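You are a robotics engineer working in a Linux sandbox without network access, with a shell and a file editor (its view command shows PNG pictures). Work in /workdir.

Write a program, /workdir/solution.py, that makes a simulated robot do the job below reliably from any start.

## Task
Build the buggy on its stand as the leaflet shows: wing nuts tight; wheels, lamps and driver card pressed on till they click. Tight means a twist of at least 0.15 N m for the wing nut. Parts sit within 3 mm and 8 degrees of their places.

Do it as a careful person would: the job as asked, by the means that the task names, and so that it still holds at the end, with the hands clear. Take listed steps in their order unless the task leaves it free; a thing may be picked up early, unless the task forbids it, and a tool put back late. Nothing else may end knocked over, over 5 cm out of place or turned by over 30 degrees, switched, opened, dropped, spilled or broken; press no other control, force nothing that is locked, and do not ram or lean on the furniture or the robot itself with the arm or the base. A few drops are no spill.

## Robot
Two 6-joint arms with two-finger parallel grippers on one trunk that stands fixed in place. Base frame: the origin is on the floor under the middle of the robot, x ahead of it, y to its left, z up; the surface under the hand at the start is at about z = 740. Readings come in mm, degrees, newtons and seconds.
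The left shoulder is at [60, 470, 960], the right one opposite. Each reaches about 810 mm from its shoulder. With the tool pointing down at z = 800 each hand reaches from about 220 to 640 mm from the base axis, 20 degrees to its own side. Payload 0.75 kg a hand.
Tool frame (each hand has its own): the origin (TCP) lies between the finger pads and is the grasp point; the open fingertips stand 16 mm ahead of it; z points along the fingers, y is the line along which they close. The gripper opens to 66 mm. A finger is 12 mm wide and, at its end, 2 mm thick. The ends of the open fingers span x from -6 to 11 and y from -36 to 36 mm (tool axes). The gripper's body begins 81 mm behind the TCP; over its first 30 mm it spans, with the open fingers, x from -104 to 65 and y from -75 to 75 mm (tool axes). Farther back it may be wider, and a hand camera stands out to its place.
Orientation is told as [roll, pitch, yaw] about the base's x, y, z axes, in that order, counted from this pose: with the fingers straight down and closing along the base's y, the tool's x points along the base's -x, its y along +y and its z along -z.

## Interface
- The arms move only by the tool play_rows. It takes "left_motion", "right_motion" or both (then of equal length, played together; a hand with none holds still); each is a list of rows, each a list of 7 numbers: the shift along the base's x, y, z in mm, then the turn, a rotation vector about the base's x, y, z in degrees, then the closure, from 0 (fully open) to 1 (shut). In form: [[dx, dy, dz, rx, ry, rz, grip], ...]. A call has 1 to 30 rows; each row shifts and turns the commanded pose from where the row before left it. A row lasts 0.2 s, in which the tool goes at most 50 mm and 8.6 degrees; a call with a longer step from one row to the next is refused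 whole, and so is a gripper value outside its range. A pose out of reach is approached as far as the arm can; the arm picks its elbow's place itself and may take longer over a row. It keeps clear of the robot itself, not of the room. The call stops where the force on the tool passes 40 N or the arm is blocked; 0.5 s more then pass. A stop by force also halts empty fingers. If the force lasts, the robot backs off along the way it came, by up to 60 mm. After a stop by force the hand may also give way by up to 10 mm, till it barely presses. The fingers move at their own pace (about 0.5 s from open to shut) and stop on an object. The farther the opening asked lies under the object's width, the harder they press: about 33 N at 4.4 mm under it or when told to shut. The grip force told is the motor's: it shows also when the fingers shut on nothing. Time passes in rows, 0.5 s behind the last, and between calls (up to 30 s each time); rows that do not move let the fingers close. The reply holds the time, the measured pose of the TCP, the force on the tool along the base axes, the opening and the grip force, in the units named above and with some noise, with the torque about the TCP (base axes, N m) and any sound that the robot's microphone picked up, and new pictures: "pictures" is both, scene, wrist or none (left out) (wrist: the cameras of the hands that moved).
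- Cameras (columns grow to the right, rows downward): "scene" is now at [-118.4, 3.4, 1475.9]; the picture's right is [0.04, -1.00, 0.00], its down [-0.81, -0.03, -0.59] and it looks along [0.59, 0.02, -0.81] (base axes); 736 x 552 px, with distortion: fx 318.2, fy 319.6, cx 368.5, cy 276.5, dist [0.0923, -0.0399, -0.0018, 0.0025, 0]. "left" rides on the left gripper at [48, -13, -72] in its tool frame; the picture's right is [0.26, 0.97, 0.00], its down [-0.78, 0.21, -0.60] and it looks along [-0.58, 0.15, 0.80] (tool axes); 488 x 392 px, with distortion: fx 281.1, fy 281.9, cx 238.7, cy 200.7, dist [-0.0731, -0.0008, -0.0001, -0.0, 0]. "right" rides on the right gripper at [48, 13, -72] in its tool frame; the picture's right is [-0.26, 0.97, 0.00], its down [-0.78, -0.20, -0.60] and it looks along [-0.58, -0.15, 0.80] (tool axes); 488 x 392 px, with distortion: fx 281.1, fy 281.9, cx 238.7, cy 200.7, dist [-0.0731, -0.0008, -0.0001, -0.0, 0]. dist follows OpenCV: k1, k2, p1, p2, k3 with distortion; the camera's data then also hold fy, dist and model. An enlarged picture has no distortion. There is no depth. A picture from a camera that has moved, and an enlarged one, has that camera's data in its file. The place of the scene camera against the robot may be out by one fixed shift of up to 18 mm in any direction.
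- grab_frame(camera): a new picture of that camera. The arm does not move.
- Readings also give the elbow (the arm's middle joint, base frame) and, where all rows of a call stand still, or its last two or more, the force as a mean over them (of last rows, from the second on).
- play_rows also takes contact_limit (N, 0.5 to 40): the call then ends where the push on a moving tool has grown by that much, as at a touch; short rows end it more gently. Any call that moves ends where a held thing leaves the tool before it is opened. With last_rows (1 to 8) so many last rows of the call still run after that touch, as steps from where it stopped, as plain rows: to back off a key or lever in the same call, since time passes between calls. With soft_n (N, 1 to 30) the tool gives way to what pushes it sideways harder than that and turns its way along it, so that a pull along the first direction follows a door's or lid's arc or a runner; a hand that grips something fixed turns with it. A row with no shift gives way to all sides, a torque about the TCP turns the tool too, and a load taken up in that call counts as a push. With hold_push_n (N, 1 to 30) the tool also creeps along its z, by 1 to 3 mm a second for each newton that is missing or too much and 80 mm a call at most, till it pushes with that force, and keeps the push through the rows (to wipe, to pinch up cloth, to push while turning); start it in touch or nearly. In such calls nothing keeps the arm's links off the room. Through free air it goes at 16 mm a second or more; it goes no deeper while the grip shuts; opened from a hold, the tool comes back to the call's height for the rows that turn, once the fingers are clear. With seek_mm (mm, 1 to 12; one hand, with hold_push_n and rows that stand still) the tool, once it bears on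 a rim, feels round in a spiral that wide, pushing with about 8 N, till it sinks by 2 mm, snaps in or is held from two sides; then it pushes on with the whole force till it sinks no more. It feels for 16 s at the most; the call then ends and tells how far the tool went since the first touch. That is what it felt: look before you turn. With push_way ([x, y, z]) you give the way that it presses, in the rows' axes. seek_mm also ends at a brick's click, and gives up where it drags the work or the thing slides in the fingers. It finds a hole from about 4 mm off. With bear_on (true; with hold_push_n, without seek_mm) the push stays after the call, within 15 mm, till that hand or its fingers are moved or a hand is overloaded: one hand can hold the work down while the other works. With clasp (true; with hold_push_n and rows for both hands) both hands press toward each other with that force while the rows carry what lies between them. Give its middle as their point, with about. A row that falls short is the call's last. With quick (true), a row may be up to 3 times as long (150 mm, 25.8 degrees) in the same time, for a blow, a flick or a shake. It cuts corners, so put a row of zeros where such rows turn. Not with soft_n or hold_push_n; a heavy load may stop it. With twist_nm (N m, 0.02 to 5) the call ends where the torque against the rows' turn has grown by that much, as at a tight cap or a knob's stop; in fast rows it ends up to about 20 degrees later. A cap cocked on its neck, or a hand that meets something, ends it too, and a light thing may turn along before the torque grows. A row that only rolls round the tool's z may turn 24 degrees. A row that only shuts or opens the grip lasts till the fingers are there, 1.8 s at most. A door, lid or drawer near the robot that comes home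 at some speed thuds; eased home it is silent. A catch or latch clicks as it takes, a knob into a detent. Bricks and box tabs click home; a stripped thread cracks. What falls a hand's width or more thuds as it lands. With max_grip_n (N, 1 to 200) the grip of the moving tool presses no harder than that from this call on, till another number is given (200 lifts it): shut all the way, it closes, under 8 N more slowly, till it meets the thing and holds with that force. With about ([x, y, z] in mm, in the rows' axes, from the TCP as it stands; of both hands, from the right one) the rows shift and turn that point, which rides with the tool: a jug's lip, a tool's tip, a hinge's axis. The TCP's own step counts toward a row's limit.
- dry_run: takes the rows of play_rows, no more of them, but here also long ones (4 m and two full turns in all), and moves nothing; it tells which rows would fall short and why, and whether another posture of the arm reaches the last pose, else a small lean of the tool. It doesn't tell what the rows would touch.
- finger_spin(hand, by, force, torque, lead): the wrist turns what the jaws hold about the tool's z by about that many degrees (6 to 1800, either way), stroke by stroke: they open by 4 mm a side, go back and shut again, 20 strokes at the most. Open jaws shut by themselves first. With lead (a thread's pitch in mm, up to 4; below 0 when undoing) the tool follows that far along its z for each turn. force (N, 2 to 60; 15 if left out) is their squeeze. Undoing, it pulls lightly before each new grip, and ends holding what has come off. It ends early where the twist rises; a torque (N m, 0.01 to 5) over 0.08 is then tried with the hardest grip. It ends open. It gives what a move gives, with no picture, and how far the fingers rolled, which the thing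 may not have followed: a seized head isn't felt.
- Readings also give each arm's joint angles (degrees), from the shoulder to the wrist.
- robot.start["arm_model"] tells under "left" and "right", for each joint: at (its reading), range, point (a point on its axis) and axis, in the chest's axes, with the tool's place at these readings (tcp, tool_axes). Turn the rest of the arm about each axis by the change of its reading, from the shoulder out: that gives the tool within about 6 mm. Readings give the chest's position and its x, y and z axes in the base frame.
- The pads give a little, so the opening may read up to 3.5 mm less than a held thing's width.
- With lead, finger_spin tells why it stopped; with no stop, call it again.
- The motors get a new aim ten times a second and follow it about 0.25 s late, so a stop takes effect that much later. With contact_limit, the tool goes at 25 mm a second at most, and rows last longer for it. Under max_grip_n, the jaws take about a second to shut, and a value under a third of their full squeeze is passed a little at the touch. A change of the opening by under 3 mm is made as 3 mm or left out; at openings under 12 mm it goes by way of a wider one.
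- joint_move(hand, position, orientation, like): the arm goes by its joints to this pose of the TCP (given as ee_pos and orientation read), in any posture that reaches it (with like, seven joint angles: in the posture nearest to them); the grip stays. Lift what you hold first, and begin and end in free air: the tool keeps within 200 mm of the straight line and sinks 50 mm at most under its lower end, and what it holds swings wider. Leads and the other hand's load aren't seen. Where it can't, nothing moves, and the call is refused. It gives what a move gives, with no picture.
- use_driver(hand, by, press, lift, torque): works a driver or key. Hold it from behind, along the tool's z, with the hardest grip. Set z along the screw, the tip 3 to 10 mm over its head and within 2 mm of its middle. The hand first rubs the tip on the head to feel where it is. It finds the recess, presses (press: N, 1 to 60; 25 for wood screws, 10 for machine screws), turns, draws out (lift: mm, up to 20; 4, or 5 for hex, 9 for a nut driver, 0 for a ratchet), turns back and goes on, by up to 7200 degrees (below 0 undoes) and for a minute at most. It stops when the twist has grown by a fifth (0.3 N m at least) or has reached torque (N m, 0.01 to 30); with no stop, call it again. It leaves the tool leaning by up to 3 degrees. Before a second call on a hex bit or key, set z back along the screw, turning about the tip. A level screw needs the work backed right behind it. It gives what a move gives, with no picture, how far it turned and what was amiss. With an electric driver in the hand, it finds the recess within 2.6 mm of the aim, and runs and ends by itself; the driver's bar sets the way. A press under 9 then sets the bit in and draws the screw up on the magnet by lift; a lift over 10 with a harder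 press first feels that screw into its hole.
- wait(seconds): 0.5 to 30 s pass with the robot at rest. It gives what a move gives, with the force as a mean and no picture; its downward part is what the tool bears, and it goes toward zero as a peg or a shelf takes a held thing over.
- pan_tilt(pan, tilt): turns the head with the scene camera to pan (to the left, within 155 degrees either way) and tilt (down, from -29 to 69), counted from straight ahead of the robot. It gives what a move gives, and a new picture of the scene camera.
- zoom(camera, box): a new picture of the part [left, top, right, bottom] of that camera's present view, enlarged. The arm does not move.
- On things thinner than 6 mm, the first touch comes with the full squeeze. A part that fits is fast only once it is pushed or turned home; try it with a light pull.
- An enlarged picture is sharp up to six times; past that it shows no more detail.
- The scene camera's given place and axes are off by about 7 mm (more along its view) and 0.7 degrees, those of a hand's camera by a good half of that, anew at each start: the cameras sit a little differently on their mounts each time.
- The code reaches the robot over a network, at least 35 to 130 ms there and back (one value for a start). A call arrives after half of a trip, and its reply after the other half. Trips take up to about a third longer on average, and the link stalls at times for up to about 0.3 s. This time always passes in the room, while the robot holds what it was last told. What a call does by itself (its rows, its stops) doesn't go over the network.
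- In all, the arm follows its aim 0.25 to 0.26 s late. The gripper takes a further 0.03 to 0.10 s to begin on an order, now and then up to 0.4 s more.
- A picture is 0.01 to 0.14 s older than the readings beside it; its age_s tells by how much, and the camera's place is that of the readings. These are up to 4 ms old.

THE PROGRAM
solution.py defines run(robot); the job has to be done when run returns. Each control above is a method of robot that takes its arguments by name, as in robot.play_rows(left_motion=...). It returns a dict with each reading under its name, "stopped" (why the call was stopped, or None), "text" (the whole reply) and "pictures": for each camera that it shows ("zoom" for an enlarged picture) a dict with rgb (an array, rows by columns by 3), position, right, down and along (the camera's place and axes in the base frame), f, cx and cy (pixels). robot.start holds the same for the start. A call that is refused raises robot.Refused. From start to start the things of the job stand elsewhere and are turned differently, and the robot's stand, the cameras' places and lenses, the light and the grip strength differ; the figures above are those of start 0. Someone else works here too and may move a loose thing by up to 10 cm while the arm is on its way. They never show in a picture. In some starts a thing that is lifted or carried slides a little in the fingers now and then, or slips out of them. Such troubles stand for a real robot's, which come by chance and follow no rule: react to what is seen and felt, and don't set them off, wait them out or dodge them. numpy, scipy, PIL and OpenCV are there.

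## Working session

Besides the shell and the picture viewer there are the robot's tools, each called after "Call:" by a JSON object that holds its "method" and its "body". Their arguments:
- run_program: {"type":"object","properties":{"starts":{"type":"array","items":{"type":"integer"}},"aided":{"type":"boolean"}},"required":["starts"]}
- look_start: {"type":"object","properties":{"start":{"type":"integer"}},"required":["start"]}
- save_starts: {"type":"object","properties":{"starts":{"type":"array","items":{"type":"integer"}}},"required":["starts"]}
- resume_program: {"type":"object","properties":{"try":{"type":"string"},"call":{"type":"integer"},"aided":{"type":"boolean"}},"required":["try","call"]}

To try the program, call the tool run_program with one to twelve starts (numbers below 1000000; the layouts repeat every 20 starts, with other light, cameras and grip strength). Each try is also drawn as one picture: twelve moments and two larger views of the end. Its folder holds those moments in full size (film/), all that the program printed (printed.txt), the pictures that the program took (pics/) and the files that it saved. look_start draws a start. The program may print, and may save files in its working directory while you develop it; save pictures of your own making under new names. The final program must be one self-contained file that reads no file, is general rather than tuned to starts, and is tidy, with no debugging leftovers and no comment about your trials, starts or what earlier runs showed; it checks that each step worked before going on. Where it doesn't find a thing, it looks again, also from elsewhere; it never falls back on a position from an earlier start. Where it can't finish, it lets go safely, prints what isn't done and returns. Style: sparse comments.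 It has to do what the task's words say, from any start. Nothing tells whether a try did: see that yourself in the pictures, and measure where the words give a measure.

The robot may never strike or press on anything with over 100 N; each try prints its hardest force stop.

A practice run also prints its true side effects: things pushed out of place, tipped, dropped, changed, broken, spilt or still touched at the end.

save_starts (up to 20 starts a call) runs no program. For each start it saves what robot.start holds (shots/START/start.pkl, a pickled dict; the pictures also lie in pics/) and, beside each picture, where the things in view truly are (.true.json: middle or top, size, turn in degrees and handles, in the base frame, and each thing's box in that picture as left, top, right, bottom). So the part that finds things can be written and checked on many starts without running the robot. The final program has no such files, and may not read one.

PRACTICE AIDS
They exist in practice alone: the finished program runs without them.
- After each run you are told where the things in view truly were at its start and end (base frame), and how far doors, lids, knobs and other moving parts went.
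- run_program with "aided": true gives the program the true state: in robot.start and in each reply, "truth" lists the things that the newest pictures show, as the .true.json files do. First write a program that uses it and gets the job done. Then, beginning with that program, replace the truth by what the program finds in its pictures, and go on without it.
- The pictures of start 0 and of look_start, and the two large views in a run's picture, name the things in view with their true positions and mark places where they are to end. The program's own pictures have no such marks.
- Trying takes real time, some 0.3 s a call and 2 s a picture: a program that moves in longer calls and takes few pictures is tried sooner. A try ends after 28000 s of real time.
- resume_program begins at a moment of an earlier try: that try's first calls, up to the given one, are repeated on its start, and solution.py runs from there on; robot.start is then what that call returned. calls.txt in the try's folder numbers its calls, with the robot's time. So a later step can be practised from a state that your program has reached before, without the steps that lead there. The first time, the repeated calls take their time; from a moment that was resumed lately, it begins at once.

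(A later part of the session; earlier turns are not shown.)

View /workdir/tmp/a.png

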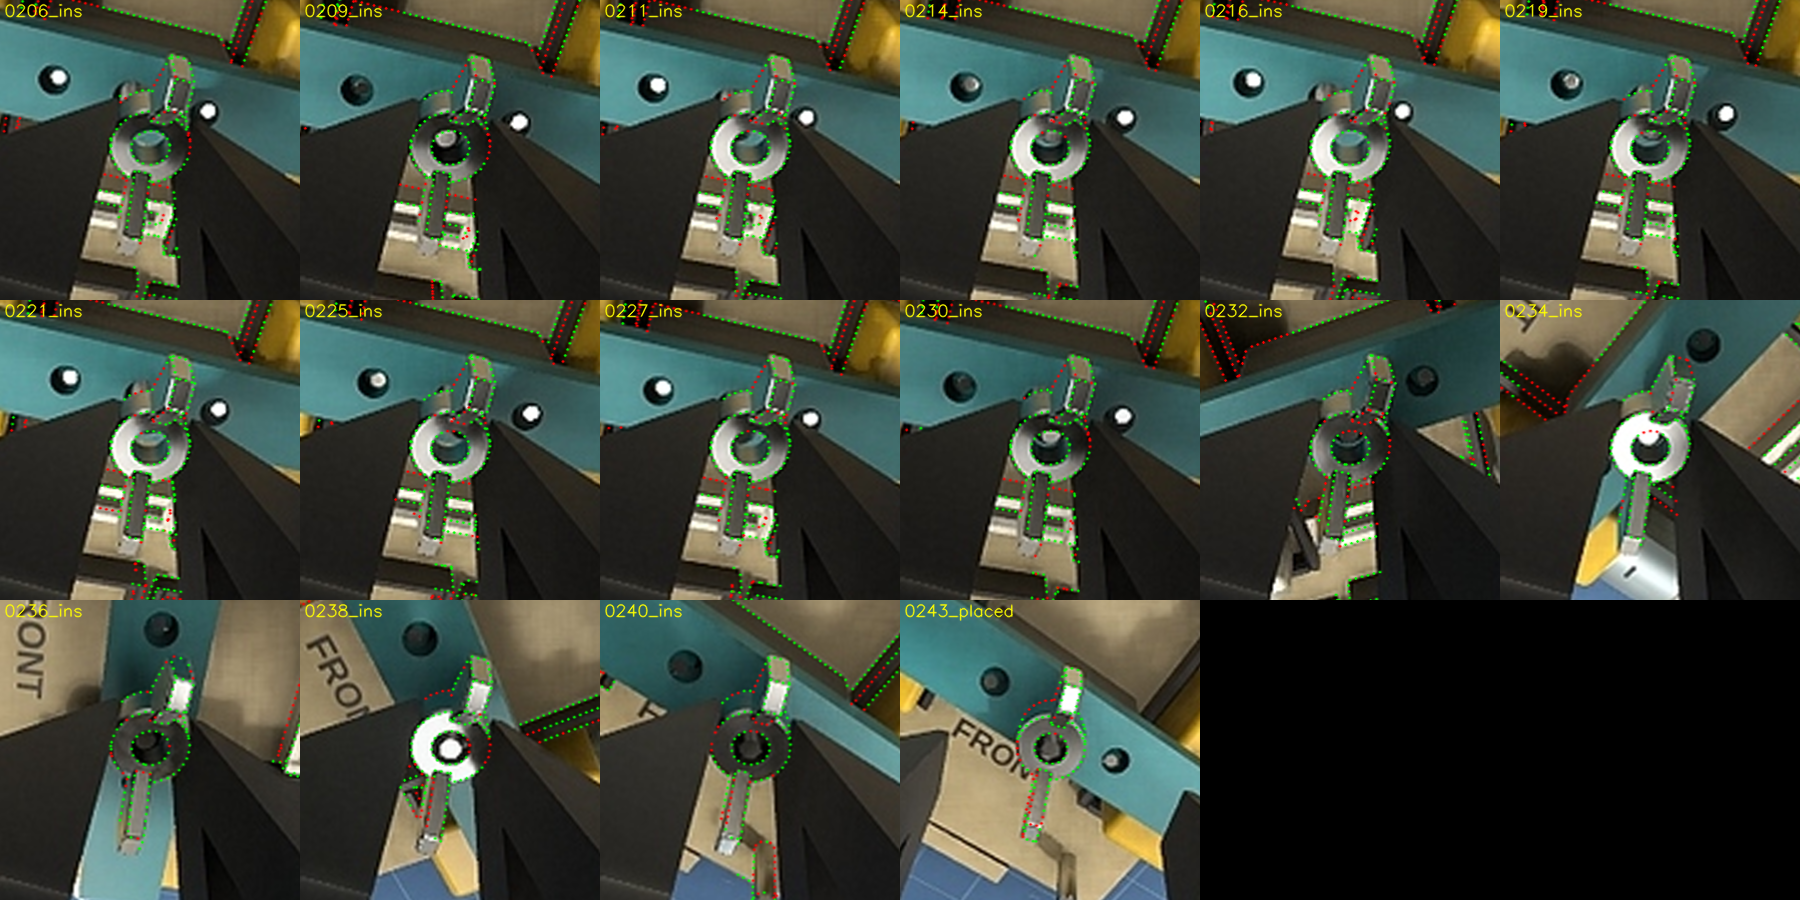

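```bash
cd /workdir; ls; wc -l src/*; ls runs | tail -20
```

```text
__pycache__
build.py
cfg.json
crop.py
dev.py
dev0.py
dev1.py
dev2.py
e1.py
e2.py
e3.py
e4.py
e5.py
ed.py
est.py
kin.py
lib.py
pics
plot.py
pmodel.py
runs
shots
show.py
solution.py
src
start0
t1.py
t10.py
t11.py
t12.py
t13.py
t14.py
t15.py
t16.py
t17.py
t18.py
t19.py
t2.py
t20.py
t21.py
t22.py
t23.py
t24.py
t25.py
t26.py
t27.py
t28.py
t29.py
t3.py
t30.py
t31.py
t32.py
t33.py
t34.py
t35.py
t36.py
t37.py
t4.py
t5.py
t6.py
t7.py
t8.py
t9.py
tmp
tools_m.py
   77 src/10_math.py
  121 src/20_solids.py
  205 src/30_vision.py
  187 src/40_models.py
  103 src/45_hand.py
  252 src/50_find.py
  185 src/60_plan.py
  318 src/70_arm.py
  112 src/75_cell.py
  213 src/80_skills.py
   14 src/90_main.py
 1787 total
014_start8
015_start0
016_start0
017_start0
018_start0
018_start10
018_start4
018_start9
019_start0
019_start1
019_start4
019_start9
020_start0
020_start12
020_start4
020_start6
021_start12
022_start12
023_start12
024_start12
```

```bash
cd /workdir; cat src/10_math.py src/20_solids.py src/40_models.py src/45_hand.py
```

```text
import math

import cv2
import numpy as np
from scipy.optimize import linprog, nnls
from scipy.spatial.transform import Rotation

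X, Y, Z = np.eye(3)
RAD = math.pi / 180
DOWN = np.diag([-1.0, 1.0, -1.0])


def vec(*a):
    return np.array(a, float)


def norm(v):
    return float(np.linalg.norm(v))


def unit(v):
    return v / max(norm(v), 1e-12)


def rot(v):
    return cv2.Rodrigues(np.asarray(v, float) * RAD)[0]


def rotvec(R):
    v = vec(R[2, 1] - R[1, 2], R[0, 2] - R[2, 0], R[1, 0] - R[0, 1])
    a = math.atan2(norm(v), R[0, 0] + R[1, 1] + R[2, 2] - 1)
    return unit(v) * a / RAD if a < 3 else Rotation.from_matrix(R).as_rotvec(degrees=True)


def angle(a, b):
    return math.degrees(math.acos(min(1.0, max(-1.0, float(unit(a) @ unit(b))))))


def pose(p=(0, 0, 0), R=None):
    T = np.eye(4)
    T[:3, 3] = p
    if R is not None:
        T[:3, :3] = R
    return T


def inv(T):
    return pose(-T[:3, :3].T @ T[:3, 3], T[:3, :3].T)


def apply(T, P):
    return np.asarray(P, float) @ T[:3, :3].T + T[:3, 3]


def shifted(T, d):
    return pose(T[:3, 3] + d, T[:3, :3])


def motion(d, about):
    """Rigid motion by shift d[:3] and turn d[3:] about a point."""
    R = rot(d[3:])
    return pose(about + d[:3] - R @ about, R)


def between(A, B, about=None):
    """The shift and turn that take pose A to pose B."""
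    about = A[:3, 3] if about is None else about
    M = B @ inv(A)
    return np.r_[apply(M, about) - about, rotvec(M[:3, :3])]


def spread(shift, turn, R=np.eye(3)):
    """Square root of a pose covariance, from deviations along the axes of R."""
    L = np.zeros((6, 6))
    L[:3, :3] = R * (np.ones(3) * shift)
    L[3:, 3:] = R * (np.ones(3) * turn)
    return L
# ---------------------------------------------------------------- solids

class Solid:
    """A convex solid lofted through rings of points."""

    def __init__(self, rings, colour, curved=False, trust=1.0):
        V = np.array(rings, float)
        K, N = V.shape[:2]
        self.points, self.colour, self.trust = V.reshape(-1, 3), vec(*colour), trust
        self.centre = (self.points.min(0) + self.points.max(0)) / 2
        self.radius = np.linalg.norm(self.points - self.centre, axis=1).max()
        W = np.roll(V, -1, 1)
        n = np.cross(W[1:] - V[:-1], V[1:] - W[:-1]).reshape(-1, 3)
        on = np.r_[V[:-1].reshape(-1, 3), V[0, :1], V[-1, :1]]
        n = np.r_[n, [np.cross(V[k], W[k]).sum(0) for k in (0, -1)]]
        n /= np.linalg.norm(n, axis=1)[:, None]
        n *= np.sign(((on - self.points.mean(0)) * n).sum(1))[:, None]
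        self.n, self.d = n, (n * on).sum(1)
        side = np.arange((K - 1) * N).reshape(K - 1, N)
        caps = np.full((1, N), (K - 1) * N)
        self.a = np.r_[V.reshape(-1, 3), V[:-1].reshape(-1, 3)]
        self.b = np.r_[W.reshape(-1, 3), V[1:].reshape(-1, 3)]
        self.n1 = n[np.r_[np.r_[caps, side].ravel(), side.ravel()]]
        self.n2 = n[np.r_[np.r_[side, caps + 1].ravel(), np.roll(side, 1, 1).ravel()]]
        self.smooth = np.full(len(self.a), curved)
        self.smooth[:N] = self.smooth[(K - 1) * N:K * N] = False


AXES = {'x': [2, 0, 1], 'y': [0, 2, 1], 'z': [0, 1, 2]}


def prism(outline, lo, hi, colour, axis='z', **kw):
    return Solid([np.c_[outline, np.full(len(outline), h)][:, AXES[axis]] for h in (lo, hi)], colour, **kw)


def box(x0, x1, y0, y1, z0, z1, colour, **kw):
    return prism([(x0, y0), (x1, y0), (x1, y1), (x0, y1)], z0, z1, colour, **kw)


def lathe(at, profile, colour, axis='z', sides=20, **kw):
    t = np.arange(sides) * 2 * math.pi / sides
    grow = 2 / (1 + math.cos(math.pi / sides))
    rings = [np.c_[at[0] + grow * r * np.cos(t), at[1] + grow * r * np.sin(t), np.full(sides, h)] for r, h in profile]
    return Solid([ring[:, AXES[axis]] for ring in rings], colour, curved=True, **kw)


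def rod(at, r, lo, hi, colour, axis='z', **kw):
    return lathe(at, [(r, lo), (r, hi)], colour, axis, **kw)


def skin(solid, gap):
    """Points all over a solid that has two rings."""
    low, high = np.split(solid.points, 2)
    points = []
    for t in np.linspace(0, 1, int(np.linalg.norm(high - low, axis=1).max() / gap) + 2):
        ring = low + (high - low) * t
        for size in np.linspace(1, 0, int(solid.radius / 2 / gap) + 2 if t in (0, 1) else 1):
            loop = ring.mean(0) + (ring - ring.mean(0)) * size
            for a, b in zip(loop, np.roll(loop, -1, 0)):
                points.append(np.linspace(a, b, int(norm(b - a) / gap) + 1, endpoint=False))
    points = np.concatenate(points)
    return points[np.unique(np.rint(points / gap * 3), axis=0, return_index=True)[1]]


class Shape:
    """Convex solids, and lines drawn on level ground, in one frame."""

    def __init__(self, solids, lines=(), shiny=False):
        self.solids, self.shiny = solids, shiny
        self.centres = np.array([s.centre for s in solids])
        self.radii = np.array([s.radius for s in solids])
        self.points = np.concatenate([s.points for s in solids])
        self.los, self.his = [np.array([f(s.points, 0) for s in solids]) for f in (np.min, np.max)]
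        self.lo, self.hi = self.los.min(0), self.his.max(0)
        self.centre = (self.lo + self.hi) / 2
        self.radius = np.linalg.norm(self.points - self.centre, axis=1).max()
        cols = [np.concatenate([getattr(s, k) for s in solids]) for k in ('a', 'b', 'n1', 'n2', 'smooth')]
        cols.append(np.concatenate([np.full(len(s.a), s.trust) for s in solids]))
        cols.append(np.zeros(len(cols[0]), bool))
        if len(lines):
            L, m = np.array(lines, float), len(lines)
            up = np.tile(Z, (m, 1))
            more = [L[:, 0], L[:, 1], up, up, np.zeros(m, bool), np.ones(m), np.ones(m, bool)]
            cols = [np.concatenate(c) for c in zip(cols, more)]
        a, b = cols[:2]
        cuts = np.ceil(np.linalg.norm(b - a, axis=1) / 16 + 1e-9).astype(int) * (cols[5] > 0)
        i = np.repeat(np.arange(len(a)), cuts)
        k = np.arange(len(i)) - np.repeat(np.cumsum(cuts) - cuts, cuts)
        step = (b - a)[i] / cuts[i, None]
        self.source, self.span = i, np.c_[k, k + 1] / cuts[i, None]
        self.a, self.b = a[i] + step * k[:, None], a[i] + step * (k[:, None] + 1)
        self.n1, self.n2, self.smooth, self.trust, self.line = [c[i] for c in cols[2:]]


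def cast(things, origin, rays, shade=0.34):
    """Distance, shaded colour and index of the first thing that each unit ray meets."""
    dist = np.full(len(rays), np.inf)
    colour = np.full((len(rays), 3), 128.0)
    who = np.full(len(rays), -1)
    for k, (shape, T) in enumerate(things):
        R = T[:3, :3]
        o, D = (origin - T[:3, 3]) @ R, rays @ R
        c = shape.centre - o
        near = np.nonzero(c @ c - np.maximum(D @ c, 0) ** 2 < shape.radius ** 2)[0]
        if not len(near):
            continue
        C = shape.centres - o
        close = (C * C).sum(1) - np.maximum(D[near] @ C.T, 0) ** 2 < shape.radii ** 2
        for j in np.nonzero(close.any(0))[0]:
            s, i = shape.solids[j], near[close[:, j]]
            slope = D[i] @ s.n.T
            slope[slope == 0] = 1e-12
            t = (s.d - s.n @ o) / slope
            entry = np.where(slope < 0, t, -np.inf)
            face = entry.argmax(1)
            t_in = entry[np.arange(len(i)), face]
            hit = (t_in < np.where(slope > 0, t, np.inf).min(1)) & (t_in > 0) & (t_in < dist[i])
            i = i[hit]
            dist[i], who[i] = t_in[hit], k
            colour[i] = s.colour * (1 - shade + shade * np.maximum(s.n[face[hit]] @ R[2], 0))[:, None]
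    return dist, colour, who
# ---------------------------------------------------------------- the kit
# Lengths are in mm. The world frame is the board's: origin on the middle of the mat, x away from the robot.

BLUE, TAN, DARK, TYRE, RED = (65, 100, 150), (190, 170, 120), (58, 58, 64), (48, 46, 46), (130, 36, 42)
YELLOW, STEEL, WHITE, TEAL = (218, 172, 38), (125, 128, 133), (210, 208, 202), (64, 136, 141)
GREEN, AMBER, GREY, HOLE = (55, 120, 75), (215, 118, 30), (92, 92, 98), (18, 20, 24)
GOLD, PINK, TABLE, GRIPPER = (225, 185, 70), (130, 100, 112), (122, 122, 124), (40, 40, 43)
MAT, TABLE_Z, MAT_HEIGHT = vec(170, 420), -9.0, 749.0
MAST_HOLDER = vec(116.2, -341, 0)
BOTH = (1, -1)


def walls(x, y, hx, hy, wx, wy, h, colour):
    return [box(x - hx, x + hx, y - hy, y - hy + wy, 0, h, colour), box(x - hx, x + hx, y + hy - wy, y + hy, 0, h, colour),
            box(x - hx, x - hx + wx, y - hy + wy, y + hy - wy, 0, h, colour),
            box(x + hx - wx, x + hx, y - hy + wy, y + hy - wy, 0, h, colour)]


def block(x, y, hx, hy, z0, z1, colour, **kw):
    return box(x - hx, x + hx, y - hy, y + hy, z0, z1, colour, **kw)


def rounded(x0, x1, hy, z0, z1, c, colour):
    def ring(i, z):
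        a, b, y, k = x0 + i, x1 - i, hy - i, c - 0.586 * i
        return [(a + k, -y, z), (b - k, -y, z), (b, k - y, z), (b, y - k, z), (b - k, y, z), (a + k, y, z), (a, y - k, z),
                (a, k - y, z)]
    solid = Solid([ring(c, z0), ring(0, z0 + c), ring(0, z1 - c), ring(c, z1)], colour)
    solid.smooth[:] = True
    return solid


def make_board():
    solids = [block(0, 0, *MAT, -0.3, 0, BLUE), block(0, 0, *MAT, TABLE_Z, -0.3, TAN, trust=0.1),
              box(-220, 500, -700, 680, -40, TABLE_Z, TABLE, trust=0), rod(MAST_HOLDER, 10, 0, 15.7, TAN)]
    for s in BOTH:
        solids += [block(20.3 + s * 109.2, 0, 3.6, 20, 0, 20, TAN), block(20.3, s * 49.3, 20, 2.9, 0, 20, TAN),
                   block(35.6 + s * 3.5, -351.2, 2, 17, 0, 7.7, TAN), block(18.3, 341.3 + s * 25.1, 48.3, 3, 0, 8, TAN)]
        solids += [block(x + s * 16, y, 1.7, 11, 0, 5, TAN, trust=0.2) for x in (-102, -12) for y in (134.2, -134.2)]
    return Shape(solids, [[(x, -400, 0), (x, 400, 0)] for x in range(-160, 161, 20)] +
                 [[(-160, y, 0), (160, y, 0)] for y in range(-400, 401, 20)])


def make_chassis():
    solids = [block(0, 0, 105.2, 46, -4, 0, TAN), rod((91.9, 0), 8, 0, 15, DARK), rod((91.9, 0), 4.4, 15, 15.02, HOLE)]
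    solids += walls(-18.15, 0, 4.8, 18.8, 3.3, 2, 7.7, (250, 248, 240)) + walls(15.1, 0, 11.85, 16.3, 2.5, 2.5, 9.85, DARK)
    for a in BOTH:
        solids += [block(a * 55.5, 0, 5.8, 17.9, 0, 21.5, DARK), rod((a * 55.5, 0), 2.5, 21.5, 39, STEEL, sides=12, trust=0.5),
                   rod((-94.7, a * 30), 2.45, 0, 18.5, (110, 110, 110), sides=12, trust=0.5)]
        for b in BOTH:
            solids += walls(a * 41.85, b * 33.2, 34.95, 12.65, 2.6, 2.6, 5.6, DARK)
            solids.append(rod((a * 55.5, b * 13.55), 2, 21.5, 28, STEEL, sides=12, trust=0.2))
    return Shape(solids)


BOARD, CHASSIS = make_board(), make_chassis()
ON_STAND = pose((20.3, 0, 21))


def turns(axis, step, span=360):
    return [rot(axis * a) for a in np.arange(0, span, step)]


class Kind:
    """A type of part.

    rests: the ways it lies on a flat, of which the first `steady` are fit to set it down in.
    pinches: (point, closing axis, width, how far the fingertips pass the point).
    twins: turns that leave it the same.
    keys: the points that have to line up with its seat.
    """

    def __init__(self, name, solids, rests, steady, pinches, twins=(np.eye(3),), axis=None, keys=((0, 0, 0),)):
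        self.name, self.steady, self.pinches, self.axis = name, steady, pinches, axis
        self.shape = Shape(solids, shiny=all(tuple(s.colour) == STEEL for s in solids))
        self.twins, self.keys = np.array([pose(R=R) for R in twins]), vec(*keys)
        self.outline = skin(box(*np.c_[self.shape.lo, self.shape.hi].ravel(), DARK), 6)
        self.rests = [pose(-(R @ solids[0].centre) * (1, 1, 0) - Z * (self.shape.points @ R[2]).min(), R) for R in rests]

    def turn(self, A, B):
        """The least angle between two poses of such a part."""
        trace = np.einsum('ij,nji->n', A[:3, :3].T @ B[:3, :3], self.twins[:, :3, :3]).max()
        return math.degrees(math.acos(np.clip((trace - 1) / 2, -1, 1)))


def make_motor():
    t = np.linspace(-1, 1, 5) * math.asin(0.77)
    can = [(10 * s * math.sin(a), 10 * s * math.cos(a)) for s in BOTH for a in t]
    solids = [rounded(-10.9, 26, 9.35, -11.2, 11.2, 1.2, YELLOW), box(42.7, 46.1, -8.3, 8.3, -10.2, 10.2, WHITE, trust=0.4),
              prism(can, 26, 45, (138, 152, 162), 'x', curved=True, trust=0.4),
              prism(can, 45, 50.2, (150, 154, 156), 'x', curved=True, trust=0.4),
              rod((0, 0), 4.5, 50.2, 52.4, (150, 154, 156), 'x', sides=12, trust=0.3),
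              rod((0, 0), 4.2, 9.35, 14.5, (180, 135, 20), 'y', sides=16),
              lathe((0, 0), [(2.7, 14.5), (2.7, 22), (2, 23.2)], (195, 190, 190), 'y', sides=12)]
    pinches = [((x, 0, z), Y, 18.7, 0) for x, h in ((13, 2), (20, 2), (21, 5.5), (-6, 6.5)) for z in (-h, h)]
    pinches += [((35.5, 0, 0), Y, 15.4, 1), ((18, 0, 0), Z, 22.4, 2)]
    return Kind('motor', solids, [np.eye(3), rot(X * 180), rot(X * 90), rot(Y * -90), rot(X * -55), rot(X * -125)], 3, pinches,
                keys=[(-10, 0, 0), (46, 0, 0)])


def make_plank(name, hx, hy, hz, holes, colour):
    solids = [block(0, 0, hx, hy, -hz, hz, colour)] + [rod((0, y), r, -hz - 0.02, hz + 0.02, HOLE, sides=16) for y, r in holes]
    pinches = [((0, y, 0), X, 2 * hx, 1.5) for y in (0, 8, -8, 20, -20, 32, -32)] + [((0, 0, 0), Z, 2 * hz, 1.5)]
    pinches += [((0, y, 0), unit(vec(hx, 0, z)), 2 * math.hypot(hx, hz), 2.5) for y in (0, 8, -8) for z in (-hz, hz)]
    return Kind(name, solids, [np.eye(3), rot(Y * 90)], 2, pinches, [np.eye(3), rot(X * 180), rot(Y * 180), rot(Z * 180)],
                keys=[(0, y, 0) for y, _ in holes[-2:]])


def make_nut():
    wing = [(5, 1.2), (7, 1.2), (14, 7.2), (14, 15), (10.2, 16), (4.2, 7.2)]
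    solids = [rod((0, 0), 5.8, 0, 7.2, STEEL, sides=16), rod((0, 0), 2.8, -0.02, 7.22, STEEL, sides=16)]
    solids += [prism([(s * x, z) for x, z in wing], -1.2, 1.2, STEEL, 'y') for s in BOTH]
    rests = [np.eye(3), rot(X * 90), rot(X * 113), rot(Y * 130.6)]
    return Kind('wing nut', solids, rests, 2, [((0, 0, 10.5), X, 28, 0.7), ((0, 0, 4.5), Y, 11.2, 0.5)], turns(Z, 180))


def make_wheel():
    solids = [rod((0, 0), 6.8, -8.9, 8.8, RED, 'y', sides=16), rod((0, 0), 22.4, 5.5, 8.9, RED, 'y', sides=32),
              rod((0, 0), 3.2, -8.92, -8.8, (60, 18, 20), 'y', sides=12, trust=0.5)]
    for k in range(12):
        t = (k + np.linspace(0, 1, 4)) * 30 * RAD
        arc = np.c_[np.cos(t), np.sin(t)]
        solids.append(prism(np.r_[arc * 26.05, arc[[3, 0]] * 22.3], -7.8, 7.8, TYRE, 'y', curved=True))
    return Kind('wheel', solids, [rot(X * -90), np.eye(3), rot(X * 87)], 1, [((0, 0, 0), X, 52, 4)], turns(Y, 15), axis=Y)


def make_lamp():
    solids = [rod((0, 0), 7, 0, 8.9, (198, 196, 192)),
              lathe((0, 0), [(6.9, 8.9), (6.8, 12), (5.3, 15), (3.1, 17), (1, 17.8)], AMBER, sides=16)]
    return Kind('lamp', solids, [np.eye(3), rot(Y * 90)], 2, [((0, 0, 7.5), Y, 14, 1.5)], turns(Z, 15), axis=Z)


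def make_card():
    solids = [block(0, 0, 0.8, 15.1, 0, 42.2, GREEN), block(0, 0, 6, 9.2, 22.5, 40.5, (66, 66, 72))]
    solids += [block(0, (k - 2.5) * 4.7, 0.83, 1.4, 1, 9.3, GOLD, trust=0.5) for k in range(6)]
    pinches = [((0, 0, 31.5), X, 12, 1.5), ((0, 0, 31.5), Y, 30.2, 1), ((0, 0, 22), Y, 30.2, 1)]
    return Kind('driver card', solids, [rot(Y * 90), rot(Y * 103), rot(X * 90)], 1, pinches, turns(Z, 180),
                keys=[(0, 15, 0), (0, -15, 0)])


def make_battery():
    solids = [rounded(-8.7, 8.7, 13.1, 0, 44.8, 0.6, (32, 40, 54)), block(0, 0, 8.73, 12.5, 30.4, 44, (40, 130, 85)),
              block(0, 0, 8.1, 13.13, 30.4, 44, (40, 130, 85), trust=0.3)]
    solids += [rod((0, s * 6.5), 3.4, 44.8, 48, (100, 100, 105), sides=12, trust=0.3) for s in BOTH]
    pinches = [((0, 0, z), axis, width, 1) for z in (24, 36) for axis, width in ((X, 17.4), (Y, 26.2))]
    return Kind('battery', solids, [np.eye(3), rot(Y * 90), rot(X * 90)], 3, pinches, turns(Z, 180),
                keys=[(0, 13, 0), (0, -13, 0)])


def make_mast():
    solids = [rod((0, 0), 4, 0, 104.5, (135, 122, 92), sides=16), rod((0, 0), 4.05, 82, 102, PINK, sides=16, trust=0.4),
              box(4, 30, -0.5, 0.5, 82, 102, PINK)]
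    pinches = [((0, 0, z), R @ X, 8, 3) for z in (36, 66) for R in turns(Z, 15, 180)] + [((0, 0, 66), X, 8, 1.5)]
    return Kind('flag mast', solids, [rot(X * 90), rot(X * -90), np.eye(3)], 2, pinches)


MOTOR, NUT, WHEEL, LAMP = make_motor(), make_nut(), make_wheel(), make_lamp()
CARD, BATTERY, MAST = make_card(), make_battery(), make_mast()
BAR = make_plank('clamp bar', 8, 42, 3, [(0, 3), (13.55, 2.65), (-13.55, 2.65)], TEAL)
BUMPER = make_plank('bumper', 9, 46, 6, [(30, 3.15), (-30, 3.15)], GREY)


class Seat:
    """Where a part belongs on the chassis: it enters along `way` and goes in by `travel`."""

    def __init__(self, name, kind, at, travel, R=None, way=-Z, click=False, drop=0.0, room=0.5):
        self.name, self.kind, self.T, self.travel, self.way, self.click = name, kind, pose(at, R), travel, way, click
        self.drop, self.room = drop, room
        self.part = None

    def fuss(self, arm, T):
        return 0


def make_seats():
    """The seats in the leaflet's order."""
    ends, sides = {1: 'rear', -1: 'front'}, {1: 'left', -1: 'right'}
    corners = [(a, b, f'{ends[a]} {sides[b]}') for a in BOTH for b in BOTH]
    seats = [Seat(f'{name} motor', MOTOR, (a * 62.6, b * 33.2, 11.2), 5.6, np.diag([-a, b, -a * b]), room=1.2) for a, b, name in corners]
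    seats += [Seat(f'{ends[a]} clamp bar', BAR, (a * 55.5, 0, 25.4), 16.6) for a in BOTH]
    seats += [Seat(f'{ends[a]} wing nut', NUT, (a * 55.5, 0, 28.4), 10.6) for a in BOTH]
    seats += [Seat(f'{name} wheel', WHEEL, (a * 62.6, b * 56.8, 11.2), 8.5, np.diag([b, b, 1]), -b * Y, True)
              for a, b, name in corners]
    seats.append(Seat('bumper', BUMPER, (-94.7, 0, 6), 18.5, drop=8))
    seats += [Seat(f'{sides[b]} lamp', LAMP, (-94.7, b * 30, 12), 6.5, click=True) for b in BOTH]
    return seats + [Seat('driver card', CARD, (-18.15, 0, 0), 7.7, click=True), Seat('battery', BATTERY, (15.1, 0, 0), 9.85),
                    Seat('flag mast', MAST, (91.9, 0, 0), 15)]
# ---------------------------------------------------------------- gripper and arm geometry

TIP = vec(4.2, 0, 16)
WIDE = 66.0
LENS = vec(48, 0, -72)
UPPER, FORE, HAND, CROOK = math.hypot(59.55, 300), 300.0, 199.75, math.degrees(math.atan2(59.55, 300))
LIMITS = np.array([[-175, 175], [-104, 70], [2, 178], [-175, 175], [10, 126], [-175, 175]], float)


def make_finger(s):
    blade = Solid([[(-0.9, 0, 16), (9.2, 0, 16), (9.2, s * 1.5, 16), (-0.9, s * 1.5, 16)],
                   [(-19.6, s * 5.2, -33), (18.4, s * 5.2, -33), (18.4, s * 23.5, -33), (-19.6, s * 23.5, -33)]], GRIPPER)
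    blade.smooth[:] = True
    bulge = [(-19.9, -33), (18.4, -33), (27, -40), (31, -48), (27, -57), (-24, -57), (-29, -48)]
    return Shape([blade, prism(bulge, s * 5, s * 29, GRIPPER, 'y', trust=0), box(-22, 21, s * 6, s * 28, -74, -57, GRIPPER, trust=0)])


FINGERS = {s: make_finger(s) for s in BOTH}
PALM = Shape([box(-22, 20, -75, 75, -102, -73, GRIPPER), box(-33, 20, -60, 60, -102, -90, GRIPPER),
              box(38, 68, -28, 28, -96, -66, GRIPPER), box(18, 60, -22, 22, -120, -90, GRIPPER),
              box(-38, 18, -20, 20, -134, -100, GRIPPER), box(-115, -38, -24, 24, -140, -93, GRIPPER),
              box(-28, 28, -36, 36, -230, -134, GRIPPER)])
FINGER_SKIN = np.concatenate([skin(s, gap) for s, gap in zip(FINGERS[1].solids, (3.5, 9, 12))])
PALM_SKIN = np.concatenate([skin(s, 14) for s in PALM.solids])


def hand_points(opening):
    one = FINGER_SKIN + Y * opening / 2
    return np.r_[one, one * (1, -1, 1), PALM_SKIN]


# The farther from the fingertips, the less well a point's place is known.
HAND_SLACK = np.clip((10 - hand_points(0)[:, 2]) * 0.055, 0, 7)


def finger_things(T, opening):
    return [(FINGERS[s], T @ pose(s * Y * opening / 2)) for s in BOTH]


def clearance(points, things, slack=0.0, enough=8.0):
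    """The least distance from the points, less their slack, to the things; no more than `enough`."""
    least, reach = enough, enough + np.max(slack)
    slack = np.broadcast_to(slack, len(points))
    lo, hi = points.min(0) - reach, points.max(0) + reach
    for shape, T in things:
        c = apply(T, shape.centre)
        if norm(c - np.clip(c, lo, hi)) > shape.radius:
            continue
        P = (points - T[:3, 3]) @ T[:3, :3]
        near = ((P > shape.lo - reach) & (P < shape.hi + reach)).all(1)
        if not near.any():
            continue
        P, give = P[near], slack[near]
        for j in np.nonzero(((shape.los < P.max(0) + reach) & (shape.his > P.min(0) - reach)).all(1))[0]:
            s = shape.solids[j]
            least = min(least, ((P @ s.n.T - s.d).max(1) - give).min())
    return float(least)


def about_z(a):
    c, s = math.cos(a * RAD), math.sin(a * RAD)
    return np.array([[c, -s, 0], [s, c, 0], [0, 0, 1]])


def about_y(a):
    c, s = math.cos(a * RAD), math.sin(a * RAD)
    return np.array([[c, 0, s], [0, 1, 0], [-s, 0, c]])


def forward(side, q):
    """The tool's pose in the base frame, and its Jacobian about the TCP for degrees."""
    shoulder = vec(60, 470 * side, 960)
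    A = about_z(-side * q[0])
    B = A @ about_y(q[1])
    C = B @ about_y(q[2])
    D = C @ about_z(-side * q[3])
    R = D @ about_y(q[4]) @ about_z(-side * q[5])
    elbow = shoulder + B @ vec(59.55, 0, 300)
    wrist = elbow + C[:, 2] * FORE
    tcp = wrist + R[:, 2] * HAND
    axes = np.array([-side * Z, A[:, 1], A[:, 1], -side * C[:, 2], D[:, 1], -side * R[:, 2]])
    levers = tcp - np.array([shoulder, shoulder, elbow, wrist, wrist, wrist])
    return pose(tcp, R), np.c_[np.cross(axes, levers) * RAD, axes].T


def inverse(side, T):
    """Joint angles for one or many tool poses in the base frame, and the wrist's distance from the shoulder."""
    R = T[..., :3, :3]
    W = T[..., :3, 3] - R[..., 2] * HAND - vec(60, 470 * side, 960)
    d = np.linalg.norm(W, axis=-1)
    az, dip = np.arctan2(W[..., 1], W[..., 0]), np.arccos(W[..., 2] / d)
    a = np.arccos(np.clip((UPPER ** 2 + d ** 2 - FORE ** 2) / (2 * UPPER * d), -1, 1))
    b = np.arccos(np.clip((FORE ** 2 + d ** 2 - UPPER ** 2) / (2 * FORE * d), -1, 1))
    ca, sa, cb, sb = [v[..., None] for v in (np.cos(az), np.sin(az), np.cos(dip + b), np.sin(dip + b))]
    u, v, w = ca * R[..., 0, :] + sa * R[..., 1, :], ca * R[..., 1, :] - sa * R[..., 0, :], R[..., 2, :]
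    u, w = cb * u - sb * w, sb * u + cb * w
    q = [-side * az, dip - a - CROOK * RAD, a + b + CROOK * RAD, -side * np.arctan2(v[..., 2], u[..., 2]),
         np.arccos(np.clip(w[..., 2], -1, 1)), -side * np.arctan2(w[..., 1], -w[..., 0])]
    return np.stack(q, -1) / RAD, d


def within(q, d, margin=0.0, reach=603.0):
    return ((q >= LIMITS[:, 0] + margin) & (q <= LIMITS[:, 1] - margin)).all(-1) & (d < reach)
```

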